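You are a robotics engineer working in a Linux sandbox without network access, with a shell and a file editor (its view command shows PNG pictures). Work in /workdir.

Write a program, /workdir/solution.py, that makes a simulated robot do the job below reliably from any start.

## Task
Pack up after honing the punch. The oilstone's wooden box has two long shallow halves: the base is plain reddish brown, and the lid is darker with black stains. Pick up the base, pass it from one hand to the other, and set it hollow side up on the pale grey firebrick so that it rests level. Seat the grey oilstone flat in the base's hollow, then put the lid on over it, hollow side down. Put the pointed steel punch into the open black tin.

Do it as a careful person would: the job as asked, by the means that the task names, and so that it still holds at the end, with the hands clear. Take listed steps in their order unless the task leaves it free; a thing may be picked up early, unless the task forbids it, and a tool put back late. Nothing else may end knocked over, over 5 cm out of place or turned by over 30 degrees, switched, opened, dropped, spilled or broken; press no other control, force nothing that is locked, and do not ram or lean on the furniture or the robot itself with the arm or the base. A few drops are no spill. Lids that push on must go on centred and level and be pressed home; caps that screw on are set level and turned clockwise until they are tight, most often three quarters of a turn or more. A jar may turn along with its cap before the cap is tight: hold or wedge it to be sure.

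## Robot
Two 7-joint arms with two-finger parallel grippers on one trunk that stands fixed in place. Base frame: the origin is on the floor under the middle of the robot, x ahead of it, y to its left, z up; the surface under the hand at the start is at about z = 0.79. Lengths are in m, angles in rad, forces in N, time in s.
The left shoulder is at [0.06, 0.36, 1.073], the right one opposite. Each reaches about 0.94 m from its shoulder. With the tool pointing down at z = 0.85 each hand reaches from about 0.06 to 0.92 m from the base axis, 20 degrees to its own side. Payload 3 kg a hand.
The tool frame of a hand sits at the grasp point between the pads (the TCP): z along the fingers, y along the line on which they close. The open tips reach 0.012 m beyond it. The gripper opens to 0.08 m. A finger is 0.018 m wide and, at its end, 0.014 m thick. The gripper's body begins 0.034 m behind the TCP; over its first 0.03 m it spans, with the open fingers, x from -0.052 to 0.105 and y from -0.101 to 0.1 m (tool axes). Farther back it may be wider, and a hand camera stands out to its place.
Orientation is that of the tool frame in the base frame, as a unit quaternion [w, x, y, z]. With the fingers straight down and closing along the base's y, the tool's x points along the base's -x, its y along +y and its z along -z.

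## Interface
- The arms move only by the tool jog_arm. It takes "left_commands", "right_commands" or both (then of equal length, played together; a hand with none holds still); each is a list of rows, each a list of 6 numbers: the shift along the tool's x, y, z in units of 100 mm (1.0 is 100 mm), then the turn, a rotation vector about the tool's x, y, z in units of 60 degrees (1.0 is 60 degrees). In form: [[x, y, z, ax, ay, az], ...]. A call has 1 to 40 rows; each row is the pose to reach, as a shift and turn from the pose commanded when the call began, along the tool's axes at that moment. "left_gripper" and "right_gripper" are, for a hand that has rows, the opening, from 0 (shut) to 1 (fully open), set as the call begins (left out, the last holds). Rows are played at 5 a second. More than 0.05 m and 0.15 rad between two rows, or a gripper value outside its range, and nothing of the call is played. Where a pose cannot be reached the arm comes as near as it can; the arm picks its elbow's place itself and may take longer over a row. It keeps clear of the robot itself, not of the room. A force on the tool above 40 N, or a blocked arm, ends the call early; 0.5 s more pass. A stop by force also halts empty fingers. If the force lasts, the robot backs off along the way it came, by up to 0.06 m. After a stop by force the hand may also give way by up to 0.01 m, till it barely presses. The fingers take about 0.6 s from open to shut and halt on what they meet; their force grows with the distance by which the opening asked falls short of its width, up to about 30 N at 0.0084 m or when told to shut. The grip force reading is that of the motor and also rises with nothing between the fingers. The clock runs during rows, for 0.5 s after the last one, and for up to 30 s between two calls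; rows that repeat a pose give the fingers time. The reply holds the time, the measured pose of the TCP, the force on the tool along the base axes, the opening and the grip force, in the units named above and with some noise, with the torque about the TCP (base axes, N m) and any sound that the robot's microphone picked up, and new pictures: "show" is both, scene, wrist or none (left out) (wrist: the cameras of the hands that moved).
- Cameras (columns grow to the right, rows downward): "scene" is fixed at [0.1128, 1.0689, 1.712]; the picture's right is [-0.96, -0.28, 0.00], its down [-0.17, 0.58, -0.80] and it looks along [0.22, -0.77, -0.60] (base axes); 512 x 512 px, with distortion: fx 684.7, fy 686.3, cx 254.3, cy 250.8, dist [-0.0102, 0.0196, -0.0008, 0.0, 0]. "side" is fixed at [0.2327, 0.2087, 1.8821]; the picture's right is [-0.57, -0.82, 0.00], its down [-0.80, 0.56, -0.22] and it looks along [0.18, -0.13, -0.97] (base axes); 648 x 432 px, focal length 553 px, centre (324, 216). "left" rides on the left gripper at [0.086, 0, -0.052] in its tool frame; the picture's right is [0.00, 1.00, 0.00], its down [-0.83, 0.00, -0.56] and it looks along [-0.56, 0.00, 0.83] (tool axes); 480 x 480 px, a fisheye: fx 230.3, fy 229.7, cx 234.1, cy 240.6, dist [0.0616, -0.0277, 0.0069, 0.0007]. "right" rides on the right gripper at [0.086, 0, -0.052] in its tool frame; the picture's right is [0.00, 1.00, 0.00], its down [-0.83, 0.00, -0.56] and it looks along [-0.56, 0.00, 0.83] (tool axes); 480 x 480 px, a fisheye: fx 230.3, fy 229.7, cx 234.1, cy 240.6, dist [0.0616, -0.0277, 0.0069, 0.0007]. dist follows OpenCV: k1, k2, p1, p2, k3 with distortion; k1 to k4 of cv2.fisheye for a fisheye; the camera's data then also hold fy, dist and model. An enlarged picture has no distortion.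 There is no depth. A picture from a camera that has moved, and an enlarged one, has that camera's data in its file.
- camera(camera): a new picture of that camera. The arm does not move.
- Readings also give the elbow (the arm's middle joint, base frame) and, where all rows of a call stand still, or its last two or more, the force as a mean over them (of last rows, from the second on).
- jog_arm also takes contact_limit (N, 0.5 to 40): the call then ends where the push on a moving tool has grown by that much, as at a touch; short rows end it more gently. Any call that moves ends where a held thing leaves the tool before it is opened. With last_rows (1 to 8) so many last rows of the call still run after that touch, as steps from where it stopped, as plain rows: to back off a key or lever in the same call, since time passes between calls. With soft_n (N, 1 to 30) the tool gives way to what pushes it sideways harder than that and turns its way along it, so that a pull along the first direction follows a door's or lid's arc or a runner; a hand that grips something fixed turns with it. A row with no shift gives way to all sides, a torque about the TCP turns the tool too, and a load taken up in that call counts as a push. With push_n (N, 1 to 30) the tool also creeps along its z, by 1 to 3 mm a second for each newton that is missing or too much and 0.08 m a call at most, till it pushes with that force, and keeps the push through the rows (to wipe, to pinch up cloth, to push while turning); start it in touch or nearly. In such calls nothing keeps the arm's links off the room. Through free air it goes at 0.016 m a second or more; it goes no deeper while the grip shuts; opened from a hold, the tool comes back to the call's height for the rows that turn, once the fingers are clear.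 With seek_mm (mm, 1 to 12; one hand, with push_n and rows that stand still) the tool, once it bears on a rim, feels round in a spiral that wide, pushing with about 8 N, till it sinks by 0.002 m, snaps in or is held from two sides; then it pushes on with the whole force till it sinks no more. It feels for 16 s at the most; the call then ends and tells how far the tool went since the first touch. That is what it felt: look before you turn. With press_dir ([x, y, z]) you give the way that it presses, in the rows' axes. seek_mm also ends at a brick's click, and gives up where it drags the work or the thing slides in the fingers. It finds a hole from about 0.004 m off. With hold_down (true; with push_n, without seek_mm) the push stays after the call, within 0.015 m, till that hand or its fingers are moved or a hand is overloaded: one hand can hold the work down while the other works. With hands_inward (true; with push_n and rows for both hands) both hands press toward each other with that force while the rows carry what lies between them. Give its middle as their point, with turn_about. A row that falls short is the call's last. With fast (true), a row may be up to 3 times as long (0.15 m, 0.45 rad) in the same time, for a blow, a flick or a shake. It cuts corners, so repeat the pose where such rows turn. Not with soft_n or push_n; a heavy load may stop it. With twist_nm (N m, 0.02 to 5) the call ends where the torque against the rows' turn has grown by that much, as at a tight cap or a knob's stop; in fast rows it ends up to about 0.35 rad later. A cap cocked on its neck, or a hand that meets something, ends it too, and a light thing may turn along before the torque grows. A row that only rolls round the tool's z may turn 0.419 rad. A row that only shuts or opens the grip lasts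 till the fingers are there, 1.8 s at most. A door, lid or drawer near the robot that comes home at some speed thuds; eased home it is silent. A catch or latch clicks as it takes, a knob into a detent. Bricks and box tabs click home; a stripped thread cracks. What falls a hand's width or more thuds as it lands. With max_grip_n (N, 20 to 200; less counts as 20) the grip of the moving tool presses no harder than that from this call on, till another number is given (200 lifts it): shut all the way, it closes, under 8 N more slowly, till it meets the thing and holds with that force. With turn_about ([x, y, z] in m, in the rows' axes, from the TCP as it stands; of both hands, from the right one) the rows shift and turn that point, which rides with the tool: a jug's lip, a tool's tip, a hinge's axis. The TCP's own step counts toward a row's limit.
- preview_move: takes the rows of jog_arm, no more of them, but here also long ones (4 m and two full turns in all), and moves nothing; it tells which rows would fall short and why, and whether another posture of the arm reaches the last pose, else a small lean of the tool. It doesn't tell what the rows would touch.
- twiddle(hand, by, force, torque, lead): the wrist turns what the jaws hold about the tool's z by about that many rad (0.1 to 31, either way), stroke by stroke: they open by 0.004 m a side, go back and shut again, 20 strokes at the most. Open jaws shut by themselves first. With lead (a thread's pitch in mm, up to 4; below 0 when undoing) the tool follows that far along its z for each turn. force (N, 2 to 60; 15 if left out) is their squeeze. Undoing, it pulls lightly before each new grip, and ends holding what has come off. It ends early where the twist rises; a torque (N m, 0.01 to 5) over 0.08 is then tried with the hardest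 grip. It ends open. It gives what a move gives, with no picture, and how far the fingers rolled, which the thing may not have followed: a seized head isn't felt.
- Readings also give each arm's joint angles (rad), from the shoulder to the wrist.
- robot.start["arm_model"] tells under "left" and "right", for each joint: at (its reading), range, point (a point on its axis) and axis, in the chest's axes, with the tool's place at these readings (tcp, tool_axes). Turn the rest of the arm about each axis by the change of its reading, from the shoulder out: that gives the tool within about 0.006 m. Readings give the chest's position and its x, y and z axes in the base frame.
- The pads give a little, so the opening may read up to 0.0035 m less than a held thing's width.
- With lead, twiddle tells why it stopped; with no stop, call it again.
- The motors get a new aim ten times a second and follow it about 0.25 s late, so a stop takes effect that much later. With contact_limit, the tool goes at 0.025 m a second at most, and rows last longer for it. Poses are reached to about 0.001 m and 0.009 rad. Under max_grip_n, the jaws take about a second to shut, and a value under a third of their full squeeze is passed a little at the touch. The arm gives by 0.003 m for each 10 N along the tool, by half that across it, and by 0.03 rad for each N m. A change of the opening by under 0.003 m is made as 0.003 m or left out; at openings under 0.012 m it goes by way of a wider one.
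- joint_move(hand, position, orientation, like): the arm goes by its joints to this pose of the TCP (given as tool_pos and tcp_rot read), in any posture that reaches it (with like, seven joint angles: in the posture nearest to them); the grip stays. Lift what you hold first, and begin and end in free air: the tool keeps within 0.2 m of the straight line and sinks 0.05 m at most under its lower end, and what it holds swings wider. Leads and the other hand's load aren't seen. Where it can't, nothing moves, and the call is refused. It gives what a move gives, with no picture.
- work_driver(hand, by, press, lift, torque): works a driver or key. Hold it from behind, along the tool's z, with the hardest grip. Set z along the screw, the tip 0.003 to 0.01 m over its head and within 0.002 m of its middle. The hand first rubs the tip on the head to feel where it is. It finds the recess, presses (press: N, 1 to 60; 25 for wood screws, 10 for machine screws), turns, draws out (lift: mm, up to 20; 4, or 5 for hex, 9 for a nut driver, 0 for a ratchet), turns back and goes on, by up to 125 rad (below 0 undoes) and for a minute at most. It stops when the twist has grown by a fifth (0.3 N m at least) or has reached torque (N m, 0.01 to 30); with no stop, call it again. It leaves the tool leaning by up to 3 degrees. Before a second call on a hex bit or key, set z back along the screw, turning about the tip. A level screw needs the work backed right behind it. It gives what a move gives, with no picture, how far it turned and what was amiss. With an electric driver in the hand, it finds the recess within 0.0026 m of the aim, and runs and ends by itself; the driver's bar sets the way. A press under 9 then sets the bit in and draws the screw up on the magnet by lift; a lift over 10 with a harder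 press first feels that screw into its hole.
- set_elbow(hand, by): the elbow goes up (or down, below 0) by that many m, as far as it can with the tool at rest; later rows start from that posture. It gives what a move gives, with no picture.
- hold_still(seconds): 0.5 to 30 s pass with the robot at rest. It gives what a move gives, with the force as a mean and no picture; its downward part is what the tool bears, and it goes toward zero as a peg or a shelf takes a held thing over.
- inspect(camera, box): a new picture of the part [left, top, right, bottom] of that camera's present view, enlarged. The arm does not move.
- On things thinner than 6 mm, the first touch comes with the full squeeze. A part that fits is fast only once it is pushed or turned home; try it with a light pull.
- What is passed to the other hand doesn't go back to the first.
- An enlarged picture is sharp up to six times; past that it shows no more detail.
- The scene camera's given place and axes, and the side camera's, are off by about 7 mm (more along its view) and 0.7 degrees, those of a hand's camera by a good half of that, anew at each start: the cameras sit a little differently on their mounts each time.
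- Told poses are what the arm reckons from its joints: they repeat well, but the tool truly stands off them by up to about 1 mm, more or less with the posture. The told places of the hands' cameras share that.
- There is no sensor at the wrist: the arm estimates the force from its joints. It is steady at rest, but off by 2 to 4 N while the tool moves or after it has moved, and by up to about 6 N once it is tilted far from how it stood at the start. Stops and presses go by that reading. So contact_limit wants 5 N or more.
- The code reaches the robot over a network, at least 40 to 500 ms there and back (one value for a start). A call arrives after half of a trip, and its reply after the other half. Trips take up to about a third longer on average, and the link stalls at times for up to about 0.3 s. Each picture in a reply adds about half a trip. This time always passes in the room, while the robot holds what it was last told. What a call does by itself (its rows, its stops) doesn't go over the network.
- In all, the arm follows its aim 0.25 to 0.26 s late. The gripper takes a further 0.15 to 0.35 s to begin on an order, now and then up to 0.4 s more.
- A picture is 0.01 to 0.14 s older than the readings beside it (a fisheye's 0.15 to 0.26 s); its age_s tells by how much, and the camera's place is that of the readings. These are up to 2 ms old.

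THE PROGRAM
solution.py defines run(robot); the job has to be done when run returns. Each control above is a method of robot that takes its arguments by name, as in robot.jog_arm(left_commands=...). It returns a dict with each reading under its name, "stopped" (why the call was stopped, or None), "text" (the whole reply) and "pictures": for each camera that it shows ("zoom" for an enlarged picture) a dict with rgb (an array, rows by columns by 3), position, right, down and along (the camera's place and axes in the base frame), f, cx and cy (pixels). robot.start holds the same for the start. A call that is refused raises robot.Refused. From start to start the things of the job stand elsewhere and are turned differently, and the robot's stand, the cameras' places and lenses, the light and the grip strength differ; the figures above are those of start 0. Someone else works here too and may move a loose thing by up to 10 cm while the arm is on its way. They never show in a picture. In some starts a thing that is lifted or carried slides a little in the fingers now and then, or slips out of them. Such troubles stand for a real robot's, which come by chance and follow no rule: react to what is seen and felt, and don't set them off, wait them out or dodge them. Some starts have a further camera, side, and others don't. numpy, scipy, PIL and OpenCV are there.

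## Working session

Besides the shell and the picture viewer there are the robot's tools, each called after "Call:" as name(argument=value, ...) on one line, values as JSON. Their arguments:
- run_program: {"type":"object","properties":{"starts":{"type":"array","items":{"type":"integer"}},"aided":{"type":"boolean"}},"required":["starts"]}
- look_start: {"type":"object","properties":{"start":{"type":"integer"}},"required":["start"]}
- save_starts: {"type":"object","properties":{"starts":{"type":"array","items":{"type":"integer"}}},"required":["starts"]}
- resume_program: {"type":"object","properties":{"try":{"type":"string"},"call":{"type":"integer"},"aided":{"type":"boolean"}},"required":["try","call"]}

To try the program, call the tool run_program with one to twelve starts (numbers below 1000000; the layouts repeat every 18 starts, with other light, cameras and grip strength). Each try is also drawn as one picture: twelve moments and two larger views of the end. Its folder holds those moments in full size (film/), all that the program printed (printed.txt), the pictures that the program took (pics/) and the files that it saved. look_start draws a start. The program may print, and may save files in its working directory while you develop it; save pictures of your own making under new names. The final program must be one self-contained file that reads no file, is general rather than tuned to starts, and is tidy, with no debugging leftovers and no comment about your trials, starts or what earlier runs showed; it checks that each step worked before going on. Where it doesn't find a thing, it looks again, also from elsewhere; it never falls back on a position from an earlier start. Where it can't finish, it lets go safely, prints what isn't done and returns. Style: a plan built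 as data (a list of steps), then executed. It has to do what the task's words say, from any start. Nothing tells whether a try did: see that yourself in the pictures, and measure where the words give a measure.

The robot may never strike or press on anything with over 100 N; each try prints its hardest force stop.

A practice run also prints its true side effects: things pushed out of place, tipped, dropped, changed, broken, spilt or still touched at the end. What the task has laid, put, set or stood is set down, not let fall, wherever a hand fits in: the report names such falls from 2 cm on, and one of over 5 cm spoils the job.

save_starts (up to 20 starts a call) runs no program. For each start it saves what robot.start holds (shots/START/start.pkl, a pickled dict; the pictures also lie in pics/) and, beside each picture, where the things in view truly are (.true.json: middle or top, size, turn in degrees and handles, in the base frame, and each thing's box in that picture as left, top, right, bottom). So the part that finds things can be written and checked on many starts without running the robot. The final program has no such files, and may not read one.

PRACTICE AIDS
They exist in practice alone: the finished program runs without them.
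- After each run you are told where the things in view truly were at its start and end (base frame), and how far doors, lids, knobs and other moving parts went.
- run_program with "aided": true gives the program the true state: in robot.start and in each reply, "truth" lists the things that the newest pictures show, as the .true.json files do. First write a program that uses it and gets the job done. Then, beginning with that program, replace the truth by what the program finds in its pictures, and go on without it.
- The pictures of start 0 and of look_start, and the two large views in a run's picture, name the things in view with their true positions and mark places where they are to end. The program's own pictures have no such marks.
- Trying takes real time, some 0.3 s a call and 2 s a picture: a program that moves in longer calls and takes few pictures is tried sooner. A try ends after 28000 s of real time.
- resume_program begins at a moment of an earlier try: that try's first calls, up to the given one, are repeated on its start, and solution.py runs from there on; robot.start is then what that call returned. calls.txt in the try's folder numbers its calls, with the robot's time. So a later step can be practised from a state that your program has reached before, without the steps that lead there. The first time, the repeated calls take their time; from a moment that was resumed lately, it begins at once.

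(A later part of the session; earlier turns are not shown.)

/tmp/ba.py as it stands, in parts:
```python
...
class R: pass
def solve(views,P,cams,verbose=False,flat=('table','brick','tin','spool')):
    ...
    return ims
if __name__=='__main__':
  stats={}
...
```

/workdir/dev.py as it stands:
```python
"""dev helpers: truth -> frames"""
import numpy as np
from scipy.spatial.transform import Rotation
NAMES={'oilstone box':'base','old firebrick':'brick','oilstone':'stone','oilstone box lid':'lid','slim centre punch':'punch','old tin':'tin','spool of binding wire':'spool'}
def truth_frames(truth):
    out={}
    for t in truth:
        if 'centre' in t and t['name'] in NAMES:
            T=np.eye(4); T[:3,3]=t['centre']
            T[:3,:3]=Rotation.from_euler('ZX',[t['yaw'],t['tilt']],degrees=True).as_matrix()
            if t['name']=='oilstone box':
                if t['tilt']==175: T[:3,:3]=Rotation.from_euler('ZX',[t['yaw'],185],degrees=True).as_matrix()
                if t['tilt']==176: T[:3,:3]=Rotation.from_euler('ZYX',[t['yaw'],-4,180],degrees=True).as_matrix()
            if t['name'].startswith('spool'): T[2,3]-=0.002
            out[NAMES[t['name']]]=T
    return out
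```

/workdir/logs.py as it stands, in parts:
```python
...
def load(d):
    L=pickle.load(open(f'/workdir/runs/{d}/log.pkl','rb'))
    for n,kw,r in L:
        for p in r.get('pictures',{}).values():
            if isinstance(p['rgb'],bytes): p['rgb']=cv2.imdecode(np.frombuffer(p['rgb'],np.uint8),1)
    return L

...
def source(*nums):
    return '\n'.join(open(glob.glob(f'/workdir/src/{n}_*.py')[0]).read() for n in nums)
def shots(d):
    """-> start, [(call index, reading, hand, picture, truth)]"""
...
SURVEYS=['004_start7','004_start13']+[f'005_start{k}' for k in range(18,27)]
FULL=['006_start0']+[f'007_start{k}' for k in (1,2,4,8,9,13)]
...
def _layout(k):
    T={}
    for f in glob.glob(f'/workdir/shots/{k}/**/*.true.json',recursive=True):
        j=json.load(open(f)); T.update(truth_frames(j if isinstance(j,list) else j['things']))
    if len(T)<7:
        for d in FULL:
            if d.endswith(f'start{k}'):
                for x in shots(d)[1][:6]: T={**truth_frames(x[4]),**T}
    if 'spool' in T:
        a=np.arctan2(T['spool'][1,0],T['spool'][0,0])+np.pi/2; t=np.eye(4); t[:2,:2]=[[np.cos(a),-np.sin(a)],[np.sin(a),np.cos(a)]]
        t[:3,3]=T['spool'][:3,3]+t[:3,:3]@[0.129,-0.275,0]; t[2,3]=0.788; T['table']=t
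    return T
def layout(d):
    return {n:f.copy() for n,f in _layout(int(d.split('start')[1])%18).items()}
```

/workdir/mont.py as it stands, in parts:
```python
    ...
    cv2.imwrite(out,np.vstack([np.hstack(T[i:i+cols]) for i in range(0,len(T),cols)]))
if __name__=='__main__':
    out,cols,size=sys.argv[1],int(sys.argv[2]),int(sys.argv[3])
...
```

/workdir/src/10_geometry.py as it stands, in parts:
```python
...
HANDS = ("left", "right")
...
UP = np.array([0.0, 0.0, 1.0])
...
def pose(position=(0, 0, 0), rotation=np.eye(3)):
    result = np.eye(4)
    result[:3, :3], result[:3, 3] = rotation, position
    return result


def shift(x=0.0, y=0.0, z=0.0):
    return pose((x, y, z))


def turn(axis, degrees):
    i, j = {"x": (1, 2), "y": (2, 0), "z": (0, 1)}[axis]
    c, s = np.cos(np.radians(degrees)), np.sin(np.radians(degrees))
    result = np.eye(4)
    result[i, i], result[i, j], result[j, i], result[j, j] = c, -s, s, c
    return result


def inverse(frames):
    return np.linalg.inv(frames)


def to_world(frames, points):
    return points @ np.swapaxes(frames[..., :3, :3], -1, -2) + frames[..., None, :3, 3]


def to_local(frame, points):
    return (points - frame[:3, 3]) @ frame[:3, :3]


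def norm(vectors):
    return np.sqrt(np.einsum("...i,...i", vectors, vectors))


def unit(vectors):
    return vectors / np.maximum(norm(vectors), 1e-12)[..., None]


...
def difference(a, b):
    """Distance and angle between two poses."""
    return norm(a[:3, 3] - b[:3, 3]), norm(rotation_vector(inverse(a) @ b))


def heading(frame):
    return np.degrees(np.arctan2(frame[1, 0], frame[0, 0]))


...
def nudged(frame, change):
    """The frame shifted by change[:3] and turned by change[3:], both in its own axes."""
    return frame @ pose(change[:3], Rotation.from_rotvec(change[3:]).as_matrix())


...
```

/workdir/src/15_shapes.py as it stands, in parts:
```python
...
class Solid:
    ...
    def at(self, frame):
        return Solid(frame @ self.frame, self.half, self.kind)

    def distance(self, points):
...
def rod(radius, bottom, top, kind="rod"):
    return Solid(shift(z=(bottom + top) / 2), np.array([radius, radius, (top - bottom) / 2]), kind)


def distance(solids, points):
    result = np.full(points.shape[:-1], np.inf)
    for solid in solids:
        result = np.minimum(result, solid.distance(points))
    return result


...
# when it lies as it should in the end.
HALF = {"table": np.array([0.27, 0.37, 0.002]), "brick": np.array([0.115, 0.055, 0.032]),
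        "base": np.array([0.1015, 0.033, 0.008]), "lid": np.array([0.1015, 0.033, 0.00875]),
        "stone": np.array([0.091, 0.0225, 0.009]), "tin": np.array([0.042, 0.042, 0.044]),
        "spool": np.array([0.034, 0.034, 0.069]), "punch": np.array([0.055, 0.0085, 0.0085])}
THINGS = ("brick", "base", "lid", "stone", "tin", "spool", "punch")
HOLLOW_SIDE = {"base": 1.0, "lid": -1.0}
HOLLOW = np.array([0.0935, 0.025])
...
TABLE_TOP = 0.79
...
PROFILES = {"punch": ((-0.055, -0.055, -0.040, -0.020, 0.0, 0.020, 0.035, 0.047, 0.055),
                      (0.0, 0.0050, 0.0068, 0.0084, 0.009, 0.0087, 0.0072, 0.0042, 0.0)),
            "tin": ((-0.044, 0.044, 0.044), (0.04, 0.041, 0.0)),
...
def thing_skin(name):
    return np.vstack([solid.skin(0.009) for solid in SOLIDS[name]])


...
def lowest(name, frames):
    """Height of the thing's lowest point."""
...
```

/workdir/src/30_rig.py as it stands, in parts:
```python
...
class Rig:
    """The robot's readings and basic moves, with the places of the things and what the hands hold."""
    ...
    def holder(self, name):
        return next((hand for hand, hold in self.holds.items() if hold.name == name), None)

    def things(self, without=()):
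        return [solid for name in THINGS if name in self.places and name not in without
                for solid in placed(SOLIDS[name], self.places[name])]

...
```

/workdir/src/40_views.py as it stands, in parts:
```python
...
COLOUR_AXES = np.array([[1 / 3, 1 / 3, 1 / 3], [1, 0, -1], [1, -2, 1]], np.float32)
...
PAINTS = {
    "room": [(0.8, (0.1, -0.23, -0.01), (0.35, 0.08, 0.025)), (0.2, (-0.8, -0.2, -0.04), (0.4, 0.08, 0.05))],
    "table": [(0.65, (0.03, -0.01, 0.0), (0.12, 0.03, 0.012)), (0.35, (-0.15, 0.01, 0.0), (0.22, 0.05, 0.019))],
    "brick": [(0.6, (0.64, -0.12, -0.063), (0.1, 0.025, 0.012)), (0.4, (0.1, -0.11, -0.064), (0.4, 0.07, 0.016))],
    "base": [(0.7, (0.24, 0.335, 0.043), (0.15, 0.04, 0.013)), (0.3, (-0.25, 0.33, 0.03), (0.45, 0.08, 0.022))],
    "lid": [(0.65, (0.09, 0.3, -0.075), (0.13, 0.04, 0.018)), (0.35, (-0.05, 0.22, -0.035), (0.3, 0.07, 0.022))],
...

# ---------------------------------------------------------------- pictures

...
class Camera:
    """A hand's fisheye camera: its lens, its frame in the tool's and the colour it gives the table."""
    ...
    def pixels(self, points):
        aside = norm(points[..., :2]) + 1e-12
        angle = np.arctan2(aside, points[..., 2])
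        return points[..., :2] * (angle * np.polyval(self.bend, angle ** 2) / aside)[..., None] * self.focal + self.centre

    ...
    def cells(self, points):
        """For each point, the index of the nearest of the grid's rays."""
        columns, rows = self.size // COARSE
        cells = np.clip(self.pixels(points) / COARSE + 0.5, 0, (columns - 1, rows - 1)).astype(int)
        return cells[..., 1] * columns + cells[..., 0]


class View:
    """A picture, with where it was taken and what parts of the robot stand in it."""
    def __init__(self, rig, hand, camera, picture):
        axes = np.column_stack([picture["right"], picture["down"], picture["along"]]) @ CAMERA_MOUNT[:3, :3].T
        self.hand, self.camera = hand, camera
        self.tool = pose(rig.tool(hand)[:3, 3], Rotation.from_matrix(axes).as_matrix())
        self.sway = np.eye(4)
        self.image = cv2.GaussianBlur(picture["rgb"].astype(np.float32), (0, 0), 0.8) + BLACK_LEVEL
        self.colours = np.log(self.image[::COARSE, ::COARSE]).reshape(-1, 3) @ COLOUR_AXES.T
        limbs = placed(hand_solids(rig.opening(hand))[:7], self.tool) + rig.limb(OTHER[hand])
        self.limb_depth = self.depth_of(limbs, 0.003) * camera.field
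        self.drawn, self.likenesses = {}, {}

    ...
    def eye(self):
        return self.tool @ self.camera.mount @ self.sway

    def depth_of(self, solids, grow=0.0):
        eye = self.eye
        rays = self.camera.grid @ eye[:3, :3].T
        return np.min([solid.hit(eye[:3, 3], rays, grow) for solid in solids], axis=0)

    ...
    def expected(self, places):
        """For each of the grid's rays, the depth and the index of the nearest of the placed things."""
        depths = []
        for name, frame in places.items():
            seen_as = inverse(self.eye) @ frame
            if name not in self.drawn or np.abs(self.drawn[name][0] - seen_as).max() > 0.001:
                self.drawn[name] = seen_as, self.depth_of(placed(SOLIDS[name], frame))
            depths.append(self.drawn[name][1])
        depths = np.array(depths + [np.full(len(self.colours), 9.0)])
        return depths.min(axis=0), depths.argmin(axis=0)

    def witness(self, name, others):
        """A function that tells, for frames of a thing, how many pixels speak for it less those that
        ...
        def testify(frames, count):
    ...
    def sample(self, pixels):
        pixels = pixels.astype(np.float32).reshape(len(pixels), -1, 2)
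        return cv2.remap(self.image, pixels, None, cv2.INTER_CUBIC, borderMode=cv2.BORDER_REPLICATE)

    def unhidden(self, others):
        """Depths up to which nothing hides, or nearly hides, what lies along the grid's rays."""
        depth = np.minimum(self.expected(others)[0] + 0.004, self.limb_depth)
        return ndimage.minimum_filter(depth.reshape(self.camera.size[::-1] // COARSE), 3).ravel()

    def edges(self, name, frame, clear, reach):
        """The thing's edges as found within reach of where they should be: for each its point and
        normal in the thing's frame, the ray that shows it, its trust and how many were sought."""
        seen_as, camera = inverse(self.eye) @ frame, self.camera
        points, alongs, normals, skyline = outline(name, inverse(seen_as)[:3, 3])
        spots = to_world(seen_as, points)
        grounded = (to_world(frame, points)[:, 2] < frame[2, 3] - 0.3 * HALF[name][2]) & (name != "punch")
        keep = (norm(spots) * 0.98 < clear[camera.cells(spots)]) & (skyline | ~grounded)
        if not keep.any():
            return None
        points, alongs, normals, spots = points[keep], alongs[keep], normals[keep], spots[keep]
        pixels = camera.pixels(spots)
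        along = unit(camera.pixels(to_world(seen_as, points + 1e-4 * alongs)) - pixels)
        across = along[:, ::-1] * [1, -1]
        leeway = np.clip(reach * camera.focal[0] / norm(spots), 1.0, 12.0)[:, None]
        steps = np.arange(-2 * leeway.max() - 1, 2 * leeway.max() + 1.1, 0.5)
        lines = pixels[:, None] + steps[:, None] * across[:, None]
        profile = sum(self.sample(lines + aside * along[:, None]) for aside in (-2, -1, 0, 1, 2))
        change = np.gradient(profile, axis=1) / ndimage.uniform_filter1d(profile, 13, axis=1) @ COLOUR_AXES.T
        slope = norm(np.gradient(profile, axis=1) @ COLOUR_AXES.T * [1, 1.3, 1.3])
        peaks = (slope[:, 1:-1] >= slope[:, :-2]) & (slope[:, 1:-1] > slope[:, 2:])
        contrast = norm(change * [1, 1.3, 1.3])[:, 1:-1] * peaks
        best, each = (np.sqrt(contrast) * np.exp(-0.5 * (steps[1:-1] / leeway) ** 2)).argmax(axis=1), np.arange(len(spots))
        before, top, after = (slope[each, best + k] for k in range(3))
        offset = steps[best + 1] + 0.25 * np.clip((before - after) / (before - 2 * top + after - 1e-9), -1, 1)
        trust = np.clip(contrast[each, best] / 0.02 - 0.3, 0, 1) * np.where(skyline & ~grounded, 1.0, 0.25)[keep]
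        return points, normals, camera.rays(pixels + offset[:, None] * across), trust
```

View /workdir/v/m.png

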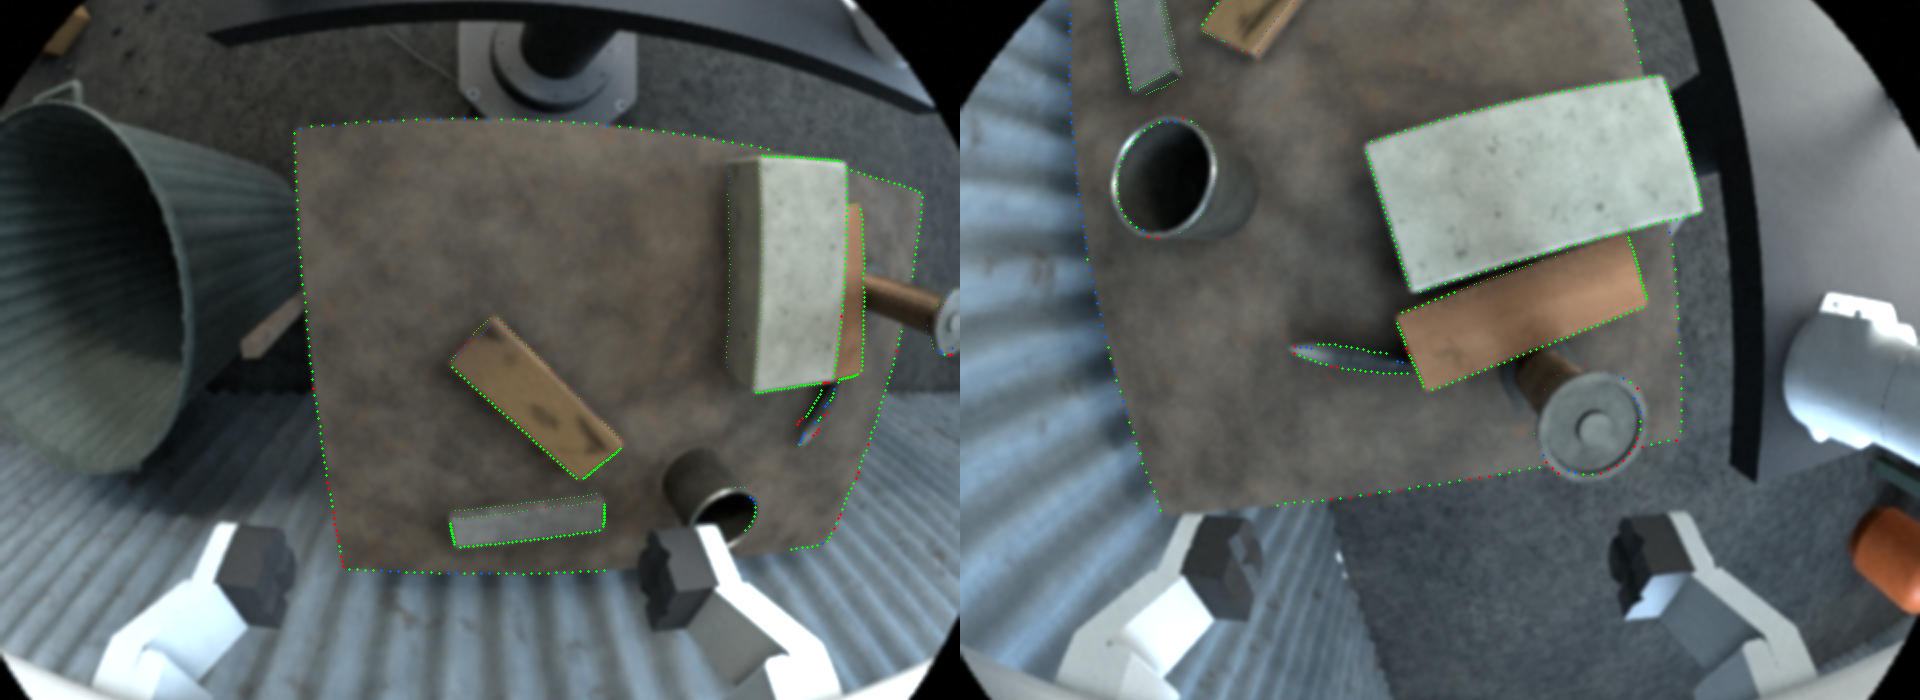

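```bash
cd /workdir && sed -i 's/\[0.129,-0.275,0\]/[0.131,-0.280,0]/' logs.py && python3 - <<'EOF'
p='/workdir/src/40_views.py'; s=open(p).read()
s=s.replace("self.limb_depth = self.depth_of(limbs, 0.003) * camera.field","self.limb_depth = np.where(camera.field, self.depth_of(limbs, 0.003), 0.0)")
a=s.index("        change = np.gradient(profile"); b=s.index("        best, each = (np.sqrt(contrast)")
s=s[:a]+'''        level = ndimage.uniform_filter1d(profile, 13, axis=1)
        change = 0.3 * np.maximum(profile - level, 0) if name == "tin" else np.gradient(profile, axis=1)
        slope = norm(change @ COLOUR_AXES.T * [1, 1.3, 1.3])
        peaks = (slope[:, 1:-1] >= slope[:, :-2]) & (slope[:, 1:-1] > slope[:, 2:])
        contrast = norm(change / level @ COLOUR_AXES.T * [1, 1.3, 1.3])[:, 1:-1] * peaks
'''+s[b:]
open(p,'w').write(s)
EOF
cat > /tmp/ba2.py <<'EOF'
exec(open('/tmp/ba.py').read().split("if __name__")[0])
A={}
for d in SURVEYS+FULL:
    s,S=shots(d); r=R(); r.start=s; rig=Rig(r); T=layout(d); cams={}; views=[]
    for i,rd,h,p,tr in S[:6]:
        rig.reading=rd; cams.setdefault(h,Camera(p)); views.append(View(rig,h,cams[h],p))
    P={n:f.copy() for n,f in T.items()}
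    x,ix,out,sd=solve(views,P,cams)
    for k,n,pts,r,rm,tr,rays,nr in out:
        e=to_local(P[n],views[k].eye[:3,3])
        A.setdefault(n,[]).append(np.c_[pts,nr,rm*1e3,tr,np.tile(e,(len(r),1))])
    for n in('tin','spool','table'): A.setdefault(n+'e',[]).append((P[n]-T[n])[None,:3,3]*1e3)
A={n:np.vstack(a) for n,a in A.items()}
for n in('tine','spoole','tablee'): print(n,A[n].mean(0),A[n].std(0))
a=A['table']; a=a[a[:,7]>.5]
for ax in (0,1):
  for s in(-1,1):
    e=a[abs(a[:,ax]-s*HALF['table'][ax])<1e-3]; b=np.linspace(-1,1,9)*HALF['table'][1-ax]
    print('table',ax,s,np.array([np.median((e[:,6]/abs(e[:,3+ax]))[(e[:,1-ax]>b[i])&(e[:,1-ax]<b[i+1])]) for i in range(8)]))
from scipy.optimize import least_squares
for n in('tin','spool'):
    a=A[n]; a=a[a[:,7]>.2]; X=np.c_[(unit(a[:,:2])*a[:,3:5]).sum(1),a[:,5]]
    print(n,'dr dz',least_squares(lambda p:X@p-a[:,6],[0,0],loss='cauchy').x)
for n in('brick','base','lid','stone'):
    a=A[n]; a=a[a[:,7]>.5]; X=a[:,3:6]*np.sign(a[:,:3])
    print(n,'dhalf',least_squares(lambda p:X@p-a[:,6],[0,0,0],loss='cauchy').x)
a=A['punch']; a=a[a[:,7]>.5]; print([ (round(x,3),round(np.median(a[abs(a[:,0]-x)<1e-3,6]),1)) for x in np.linspace(-.052,.052,22).tolist()].__repr__().replace('np.float64',''))
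EOF
python3 /tmp/ba2.py
```

```text
tine [0.12 0.53 0.05] [0.7  0.9  0.05]
spoole [ 1.07 -0.65  0.03] [1.33 1.21 0.05]
tablee [ 0.34 -0.16 -0.44] [1.03 0.69 0.12]
table 0 -1 [-0.31 -0.27 -0.18 -0.2  -0.09 -0.07 -0.2  -0.  ]
table 0 1 [-3.75 -3.9  -3.93 -3.98 -4.18 -4.32 -4.05 -3.97]
table 1 -1 [-0.08  0.05 -0.12  0.32  0.35  0.21  0.26  0.37]
table 1 1 [ 0.02  0.15  0.22  0.32  0.08 -0.01  0.12 -0.07]
tin dr dz [-0.2  0.5]
spool dr dz [-0.48  1.88]
brick dhalf [-0.17 -0.24  0.69]
base dhalf [-0.07  0.   -0.06]
lid dhalf [-0.27 -0.22  0.37]
stone dhalf [ 0.09  0.05 -0.12]
[(-0.052, (0.1)), (-0.047, (0.1)), (-0.042, (0.1)), (-0.037, (0.2)), (-0.032, (0.3)), (-0.027, (0.5)), (-0.022, (0.2)), (-0.017, (0.1)), (-0.012, (-0.1)), (-0.007, (0.1)), (-0.002, (-0.1)), (0.002, (-0.1)), (0.007, (-0.1)), (0.012, (-0.2)), (0.017, (-0.6)), (0.022, (-0.8)), (0.027, (-0.7)), (0.032, (-1.0)), (0.037, (-1.0)), (0.042, (-0.6)), (0.047, (-0.3)), (0.052, (0.9))]
```

```bash
cd /workdir && sed -i 's/\[0.131,-0.280,0\]/[0.129,-0.280,0]/' logs.py && sed -i "s/T\[2,3\]-=0.002/T[2,3]-=0.001/" dev.py && python3 - <<'EOF'
p='/workdir/src/15_shapes.py'; s=open(p).read()
s=s.replace('[0.27, 0.37, 0.002]','[0.2678, 0.37, 0.002]').replace('0.069','0.07')
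s=s.replace('(0.0, 0.0050, 0.0068, 0.0084, 0.009, 0.0087, 0.0072, 0.0042, 0.0)','(0.0, 0.005, 0.0069, 0.0086, 0.0089, 0.008, 0.0062, 0.0038, 0.0)')
open(p,'w').write(s)
EOF
python3 /tmp/ba2.py; python3 /tmp/ba.py | tail -25 | head -9
```

```text
tine [-0.07  0.62  0.06] [0.56 0.75 0.05]
spoole [ 0.52 -0.17  0.08] [1.43 1.15 0.06]
tablee [ 0.49 -0.07 -0.39] [0.76 0.64 0.16]
table 0 -1 [-0.23 -0.19 -0.12 -0.18 -0.08 -0.03 -0.1   0.04]
table 0 1 [-0.26 -0.18 -0.27 -0.2  -0.38 -0.25 -0.26 -0.2 ]
table 1 -1 [-0.13 -0.06 -0.19  0.25  0.3   0.13  0.17  0.3 ]
table 1 1 [-0.02  0.06  0.17  0.2  -0.01 -0.18 -0.12 -0.16]
tin dr dz [-0.23  0.46]
spool dr dz [0.07 0.97]
brick dhalf [-0.18 -0.23  0.58]
base dhalf [-0.07  0.   -0.07]
lid dhalf [-0.28 -0.22  0.4 ]
stone dhalf [ 0.12  0.08 -0.16]
[(-0.052, (0.1)), (-0.047, (0.1)), (-0.042, (-0.0)), (-0.037, (0.1)), (-0.032, (0.3)), (-0.027, (0.3)), (-0.022, (0.1)), (-0.017, (0.0)), (-0.012, (-0.1)), (-0.007, (0.1)), (-0.002, (0.0)), (0.002, (-0.1)), (0.007, (-0.0)), (0.012, (-0.1)), (0.017, (-0.7)), (0.022, (-0.7)), (0.027, (-0.5)), (0.032, (-0.5)), (0.037, (-0.5)), (0.042, (-0.2)), (0.047, (-0.2)), (0.052, (1.2))]
sd mount [0.93 0.91 0.65 1.82 1.71 2.1 ]
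base 18 [-0.76  0.45 -0.94 -0.13  0.09 -0.39] [0.22 0.54 0.62 0.39 0.09 0.21] [1.74 2.77 1.99 3.13 0.34 0.61]
brick 18 [-0.73 -0.21  0.24 -0.    0.    0.22] [0.37 0.43 0.15 0.01 0.   0.22] [1.6  0.95 0.46 0.01 0.02 0.51]
stone 18 [-0.38 -0.17  0.13  1.12  0.08 -0.09] [0.63 0.86 0.41 0.97 0.13 0.33] [2.93 1.45 1.48 2.47 0.34 0.52]
lid 18 [-0.89 -0.3  -0.72 -1.1   0.1  -0.09] [0.9  0.56 1.14 2.29 0.54 0.3 ] [3.42 1.47 3.55 4.67 1.12 0.85]
punch 18 [ 0.04  0.43 -0.02 -0.    0.5   0.17] [0.81 1.17 6.01 0.02 1.82 0.61] [11.37  6.46 11.92  0.13  5.12  2.56]
tin 18 [-0.02  0.44  0.05 -0.   -0.   -0.  ] [0.39 0.65 0.05 0.   0.   0.  ] [1.41 2.3  0.16 0.   0.   0.  ]
spool 18 [-0.02  0.19  0.11 -0.    0.   -0.  ] [1.1  0.72 0.07 0.   0.   0.  ] [3.37 2.66 0.2  0.   0.   0.  ]
table 18 [ 0.39  0.   -0.41 -0.01  0.02  0.  ] [0.63 0.79 0.12 0.04 0.02 0.07] [1.89 1.12 0.75 0.07 0.06 0.14]
```

```bash
cd /workdir
python3 - <<'EOF'
p='/workdir/src/40_views.py'; s=open(p).read()
s=s.rstrip()+'''

    def hollowness(self, name, frame, clear):
        """How much darker the face that a box half turns to the camera is inside than along its rim,
        and how many pixels show that; these count as negative if it should be the closed face."""
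        seen_as = inverse(self.eye) @ frame
        eye = inverse(seen_as)[:3, 3]
        x, side = (part.ravel() for part in np.meshgrid(np.linspace(-0.085, 0.085, 30), (-1, 1)))
        across = side[:, None] * (HOLLOW[1] + np.array([0.005, 0.0035, 0.002, -0.001, -0.003, -0.005, -0.008]))
        spots = to_world(seen_as, np.dstack(np.broadcast_arrays(x[:, None], across, np.sign(eye[2]) * HALF[name][2])))
        spots = spots[(norm(spots) < clear[self.camera.cells(spots)]).all(axis=1)]
        if len(spots) < 10:
            return 0.0, 0.0
        light = np.log(self.sample(self.camera.pixels(spots)).mean(axis=-1))
        cover = self.camera.focal.prod() * 2e-4 * (abs(eye[2]) - HALF[name][2]) / norm(spots[:, 0]) ** 3
        return (np.mean(light[:, :3].max(axis=1) - light[:, 3:].min(axis=1)),
                cover.sum() * np.sign(eye[2]) * HOLLOW_SIDE[name])


'''
open(p,'w').write(s)
EOF
cat > src/45_eyes.py <<'EOF'
# ---------------------------------------------------------------- finding and following the things

UPRIGHT = ("table", "brick", "tin", "spool")


def upper_side(frame):
    """The quarter turns about a thing's length that bring its z nearest to up."""
    return max((turn("x", 90 * k) for k in range(4)), key=lambda side: (frame @ side)[2, 2])


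def stirred(frames, changes, pivots):
    """The frames shifted by changes[:, :3] and turned about the pivots by changes[:, 3:], in the base's axes."""
    turns, result = Rotation.from_rotvec(changes[:, 3:]).as_matrix(), frames.copy()
    result[:, :3, 3] -= pivots
    result[:, :3] = turns @ result[:, :3]
    result[:, :3, 3] += pivots + changes[:, :3]
    return result


class Finder:
    """Searches for the frame in which a thing's colour best explains the views."""

    def __init__(self, rig, views, name):
        self.rig, self.name = rig, name
        self.others = {other: frame for other, frame in rig.places.items() if other != name}
        self.witnesses = [view.witness(name, self.others) for view in views]
        self.random = np.random.default_rng(0)

    def testimony(self, frames, count=1500):
        parts = np.array_split(frames, len(frames) * count // 150000 + 1)
        return np.hstack([sum(testify(part, count) for testify in self.witnesses) for part in parts])

    def evolve(self, frames, vary, scales):
        for k, scale in enumerate(scales):
            votes, shown, _ = self.testimony(frames, 40 if len(frames) > 2000 else int(80 / scale ** 0.8))
            order = np.argsort(-votes - 0.8 * scale ** 2 * shown, kind="stable")
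            best = frames[order[:max(6, int(100 * scale ** 2))]]
            frames = np.concatenate([best, vary(np.resize(best, (int(150 + 500 * scale), 4, 4)), scale)])
        return frames[0]

    def jolts(self, count, shifts, turns):
        return self.random.normal(size=(count, 6)) * np.r_[shifts, turns] * self.random.uniform(0.2, 1.3, (count, 1))

    def slid(self, frames, scale):
        spin = 0.02 * scale / max(HALF[self.name][0], 0.08)
        return stirred(frames, self.jolts(len(frames), (0.015 * scale, 0.015 * scale, 0), (0, 0, spin)), frames[:, :3, 3])

    def tumbled(self, frames, scale):
        changes = self.jolts(len(frames), np.full(3, 0.01 * scale), np.array([0.4, 0.2, 0.15]) * scale)
        changes[:, 3:] = np.einsum("nij,nj->ni", frames[:, :3, :3], changes[:, 3:])
        frames = stirred(frames, changes, frames[:, :3, 3])
        height = lowest(self.name, frames) - TABLE_TOP
        frames[:, 2, 3] -= np.where(height < 0.03, height, 0)
        return frames

    def slipped(self, frames, scale):
        tool = self.rig.tool(self.rig.holder(self.name))
        changes = self.jolts(len(frames), (0.012 * scale, 0, 0.008 * scale), (0, 0.2 * scale, 0))
        return stirred(frames, (changes.reshape(-1, 3) @ tool[:3, :3].T).reshape(-1, 6), tool[:3, 3])

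    def spread_over(self, ground, half, top, step):
        """Frames that lay the thing all over a rectangle at a height."""
        yaws = {"table": range(-80, 81, 10), "tin": (0,), "spool": (0,)}.get(self.name, range(0, 180, 15))
        turns = [turn("z", yaw) @ turn("x", roll) for yaw in yaws
                 for roll in ((0, 90) if self.name in ("base", "lid", "stone") else (0,))]
        spots = to_world(ground, np.array(list(itertools.product(*(np.arange(-h, h, step) for h in half[:2]), [0]))))
        frames = np.tile(turns, (len(spots), 1, 1))
        frames[:, :2, 3] = np.repeat(spots[:, :2], len(turns), axis=0)
        frames[:, 2, 3] = top - lowest(self.name, frames)
        return frames

    def anywhere(self):
        """The thing's best frame on the table or on the brick, lying flat or leaning."""
        name, coarse = self.name, (1, 0.9, 0.7, 0.5, 0.35, 0.25, 0.15, 0.1)
        if name == "table":
            return self.evolve(self.spread_over(shift(0.6), (0.3, 0.4), TABLE_TOP - 0.004, 0.04), self.slid, coarse)
        frames = self.spread_over(self.others["table"], HALF["table"], TABLE_TOP, 0.022)
        if name in UPRIGHT:
            return self.evolve(frames, self.slid, coarse)
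        if "brick" in self.others:
            top = TABLE_TOP + 2 * HALF["brick"][2]
            frames = np.concatenate([frames] + [self.spread_over(self.others["brick"], HALF["brick"], top + rise, 0.018)
                                                for rise in (0, 0.02)])
        found = [self.evolve(frames, self.slid, coarse)]
        if name == "punch":
            found.append(self.evolve(found[0][None] @ turn("z", 180), self.slid, coarse[3:]))
        votes, shown, _ = self.testimony(np.array(found))
        flat = found[votes.argmax()]
        if name == "punch" and votes.max() > 0.45 * shown.max():
            return flat
        leaning = self.evolve(flat @ np.array([turn("x", roll) for roll in range(0, 180, 30)]), self.tumbled,
                              (1, 1, 1, 0.8, 0.8, 0.6, 0.5, 0.4, 0.3, 0.25, 0.2, 0.15, 0.1, 0.1))
        return leaning if self.testimony(leaning[None])[0, 0] > 1.03 * votes.max() else flat

    def nearby(self, frame):
        """The thing's best frame after a slide in the fingers or along what bears it."""
        vary = self.slipped if self.rig.holder(self.name) else self.slid
        return self.evolve(frame[None], vary, (0.7, 0.7, 0.5, 0.35, 0.25, 0.15, 0.1, 0.1))


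class Gauge:
    """A Kalman filter that fits the things' frames and the cameras' mounts to the edges in the views."""

    def __init__(self, rig):
        self.rig = rig
        self.slots = {name: slice(6 * k, 6 * k + 6) for k, name in enumerate((*HANDS, "table", *THINGS))}
        self.spread = np.diag(np.tile(np.repeat([0.0035, 0.006], 3), len(self.slots)) ** 2)

    def loosen(self, name, shifts, turns):
        self.spread[self.slots[name], self.slots[name]] += np.diag(np.repeat([shifts, turns], 3) ** 2)

    def guide(self, name):
        """A point on and the normal of the plane in which a thing has to lie, if one is known."""
        rig, frame = self.rig, self.rig.places[name]
        if rig.holder(name):
            tool = rig.tool(rig.holder(name))
            return tool[:3, 3], tool[:3, 1]
        flat = pose(frame[:3, 3]) @ turn("z", heading(frame)) @ inverse(upper_side(frame))
        flat[2, 3] += TABLE_TOP - 0.004 * (name == "table") - lowest(name, flat)
        if name not in UPRIGHT:
            skin = thing_skin(name) * ([1, 0, 0] if name == "punch" else 1)
            if (norm(to_world(flat, skin) - to_world(frame, skin)).max() > 0.006
                    or distance(rig.things((name,)), to_world(flat, skin)).min() < 0.001 and name != "punch"):
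                return None
        return flat[:3, 3], UP

    def guide_rows(self, name, point, normal):
        frame = self.rig.places[name]
        inside = normal @ frame[:3, :3]
        lying = np.eye(3)[:1] if name == "punch" else np.delete(np.eye(3), np.abs(inside).argmax(), axis=0)
        slopes = np.vstack([np.r_[inside, 0, 0, 0] / 0.0004, np.hstack([0 * lying, np.cross(lying, inside) / 0.003])])
        return {name: slopes}, np.r_[(point - frame[:3, 3]) @ normal / 0.0004, -lying @ inside / 0.003]

    def edge_rows(self, view, name, reach, points, normals, rays, trust):
        seen_as = inverse(view.eye) @ self.rig.places[name]
        spots, outward = to_world(seen_as, points), normals @ seen_as[:3, :3].T
        pixel = norm(spots) / view.camera.focal[0]
        misses = np.einsum("ni,ni->n", rays * norm(spots)[:, None] - spots, outward)
        weights = np.sqrt(trust) / (1 + (misses / np.maximum(0.6 * pixel, reach / 2)) ** 2) / np.hypot(1.5 * pixel, 0.0015)
        camera = -weights[:, None] * np.hstack([outward, np.cross(spots, outward)])
        thing = weights[:, None] * np.hstack([normals, np.cross(points, normals)])
        return {name: thing, view.hand: camera, view: camera}, weights * misses

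    def fit(self, views, names, reaches):
        places, size = self.rig.places, len(self.spread)
        slots = self.slots | {view: slice(size + 6 * k, size + 6 * k + 6) for k, view in enumerate(views)}
        prior = np.diag(np.tile(np.repeat([0.0004, 0.001], 3), len(slots)) ** -2)
        prior[:size, :size] = inverse(self.spread)
        guides, gone = {name: self.guide(name) for name in names}, np.zeros(len(prior))
        for reach in reaches:
            edges = {(view, name): view.edges(name, places, reach) for view in views for name in names}
            for _ in range(2):
                rows = [self.guide_rows(name, *guide) for name, guide in guides.items() if guide]
                rows += [self.edge_rows(view, name, reach, *found) for (view, name), found in edges.items() if found]
                stiffness, pull = prior.copy(), -prior @ gone
                for slopes, misses in rows:
                    columns, slopes = np.r_[tuple(slots[key] for key in slopes)], np.hstack(list(slopes.values()))
                    stiffness[np.ix_(columns, columns)] += slopes.T @ slopes
                    pull[columns] += slopes.T @ misses
                step = np.linalg.solve(stiffness, pull)
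                gone += step
                for name in places:
                    places[name] = nudged(places[name], step[slots[name]])
                for hand, camera in {view.hand: view.camera for view in views}.items():
                    camera.mount = nudged(camera.mount, step[slots[hand]])
                for view in views:
                    view.sway = nudged(view.sway, step[slots[view]])
        self.spread = inverse(stiffness)[:size, :size]
        self.edges = edges


class Eyes:
    """Keeps the places of the things up to date from the pictures of the hands' cameras."""

    def __init__(self, rig):
        self.rig, self.gauge = rig, Gauge(rig)
        self.cameras = {hand: Camera(rig.robot.start["pictures"][hand]) for hand in HANDS}

    def view(self, hand):
        return View(self.rig, hand, self.cameras[hand], self.rig.robot.camera(camera=hand)["pictures"][hand])

    def balance(self, views):
        """Learn what colour each camera gives the table."""
        for hand, camera in self.cameras.items():
            samples = []
            for view in (view for view in views if view.hand == hand):
                if "table" in self.rig.places:
                    shown = view.expected(self.rig.places)[1] == list(self.rig.places).index("table")
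                else:
                    shown = np.isfinite(view.depth_of([rod(0.22, 0, TABLE_TOP).at(shift(0.58))]))
                samples.append(view.colours[shown & np.isinf(view.limb_depth)])
            camera.table_colour = np.median(np.vstack(samples), axis=0)
        for view in views:
            view.likenesses.clear()

    def find(self, views, name):
        """Search the views for a thing, wherever it may be."""
        finder = Finder(self.rig, views, name)
        frame = finder.anywhere()
        votes, shown, cover = finder.testimony(frame[None])[:, 0]
        self.last = votes, shown, cover
        self.rig.places.pop(name, None)
        if votes > max(60, 0.25 * shown):
            self.rig.places[name] = frame
            self.gauge.loosen(name, 0.01, 0.15)


EOF
python3 - <<'EOF'
p='/workdir/src/40_views.py'; s=open(p).read()
s=s.replace('''    def unhidden(self, others):
        """Depths up to which nothing hides, or nearly hides, what lies along the grid's rays."""
''','''    def unhidden(self, name, places):
        """Depths along the grid's rays up to which nothing hides, or nearly hides, a thing."""
        others = {other: frame for other, frame in places.items() if other not in (name, "table")}
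''')
s=s.replace('def edges(self, name, frame, clear, reach):','def edges(self, name, places, reach):')
s=s.replace('''        seen_as, camera = inverse(self.eye) @ frame, self.camera
''','''        frame, clear = places[name], self.unhidden(name, places)
        seen_as, camera = inverse(self.eye) @ frame, self.camera
''')
s=s.replace('def hollowness(self, name, frame, clear):','def hollowness(self, name, places):')
s=s.replace('''        seen_as = inverse(self.eye) @ frame
        eye = inverse''','''        seen_as, clear = inverse(self.eye) @ places[name], self.unhidden(name, places)
        eye = inverse''')
open(p,'w').write(s)
p='/workdir/src/45_eyes.py'; s=open(p).read()
s=s.replace("rod(0.22, 0, TABLE_TOP)","rod(0.22, TABLE_TOP - 0.01, TABLE_TOP)")
open(p,'w').write(s)
EOF
cat > /tmp/t1.py <<'EOF'
import sys,time; sys.path.insert(0,'/workdir')
from logs import *; from mont import mont
exec(source(10,15,20,30,40,45))
np.set_printoptions(suppress=True,precision=2,linewidth=250)
class R: pass
def err(n,A,B):
    d=norm(A[:3,3]-B[:3,3])*1e3
    if n in('tin','spool'): return d,0
    if n=='punch': return d,np.degrees(np.arccos(np.clip(A[:3,0]@B[:3,0],-1,1)))
    return d,np.degrees(min(difference(A@turn('z',a)@turn('x',b),B)[1] for a in(0,180) for b in(0,180)))
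if __name__=='__main__':
  for d in (SURVEYS+FULL)[int(sys.argv[1])::2]:
    s,S=shots(d); r=R(); r.start=s; s['pictures']={x[2]:x[3] for x in S[:2]}; rig=Rig(r); T=layout(d); eyes=Eyes(rig); views=[]
    t=time.time()
    for i,rd,h,p,tr in S[:6]:
        rig.reading=rd; views.append(View(rig,h,eyes.cameras[h],p))
    eyes.balance(views[:2]); eyes.find(views[:2],'table'); o={'table':eyes.last}; e0=err('table',rig.places['table'],T['table'])
    eyes.gauge.fit(views,['table'],(.012,.006,.003)); eyes.balance(views)
    for n in THINGS: eyes.find(views,n); o[n]=eyes.last
    e1={n:err(n,rig.places[n],T[n]) for n in rig.places}
    eyes.gauge.fit(views,list(rig.places),(.004,.003,.002))
    print(d,'%.0fs'%(time.time()-t),'tab0 %.0f/%.0f'%e0,' | '.join('%s %.2f %d (%.0f/%.0f) %.1f/%.0f'%(n[:3],o[n][0]/o[n][1],o[n][0],*e1[n],*err(n,rig.places[n],T[n])) if n in rig.places else f'{n} LOST {np.array(o[n])}' for n in o))
    print('     ',[[(round(float(a),2),int(b)) for a,b in (v.hollowness(n,{**rig.places,n:min((rig.places[n]@turn('x',k) for k in(0,180)),key=lambda f:-f[:3,2]@T[n][:3,2])}) for v in views) if abs(b)>300] for n in('base','lid')])
EOF
export OMP_NUM_THREADS=1 OPENBLAS_NUM_THREADS=1; python3 /tmp/t1.py 0 > /tmp/a.txt 2>&1 & python3 /tmp/t1.py 1 > /tmp/b.txt 2>&1; wait; cat /tmp/a.txt /tmp/b.txt
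```

```text
Traceback (most recent call last):
  File "/tmp/t1.py", line 17, in <module>
    eyes.balance(views[:2]); eyes.find(views[:2],'table'); o={'table':eyes.last}; e0=err('table',rig.places['table'],T['table'])
                                                                                                 ~~~~~~~~~~^^^^^^^^^
KeyError: 'table'
Traceback (most recent call last):
  File "/tmp/t1.py", line 17, in <module>
    eyes.balance(views[:2]); eyes.find(views[:2],'table'); o={'table':eyes.last}; e0=err('table',rig.places['table'],T['table'])
                                                                                                 ~~~~~~~~~~^^^^^^^^^
KeyError: 'table'
```

```bash
cd /workdir && cat > /tmp/t2.py <<'EOF'
exec(open('/tmp/t1.py').read().split("if __name__")[0])
d='007_start9'
s,S=shots(d); r=R(); r.start=s; rig=Rig(r); T=layout(d); eyes=Eyes(rig); views=[]
for i,rd,h,p,tr in S[:6]:
    rig.reading=rd; views.append(View(rig,h,eyes.cameras[h],p))
eyes.balance(views[:2]); print(eyes.cameras['left'].table_colour)
f=Finder(rig,views[:2],'table'); print(f.testimony(T['table'][None])); F=f.anywhere(); print(F,f.testimony(F[None]))
EOF
python3 /tmp/t2.py
```

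```text
[ 4.2   0.08 -0.05]
[[ 15767.18]
 [109321.3 ]
 [112738.92]]
[[ 0.62  0.78  0.    0.64]
 [-0.78  0.62  0.   -0.1 ]
 [ 0.    0.    1.    0.79]
 [ 0.    0.    0.    1.  ]] [[15664.81]
 [92720.81]
 [98928.24]]
```

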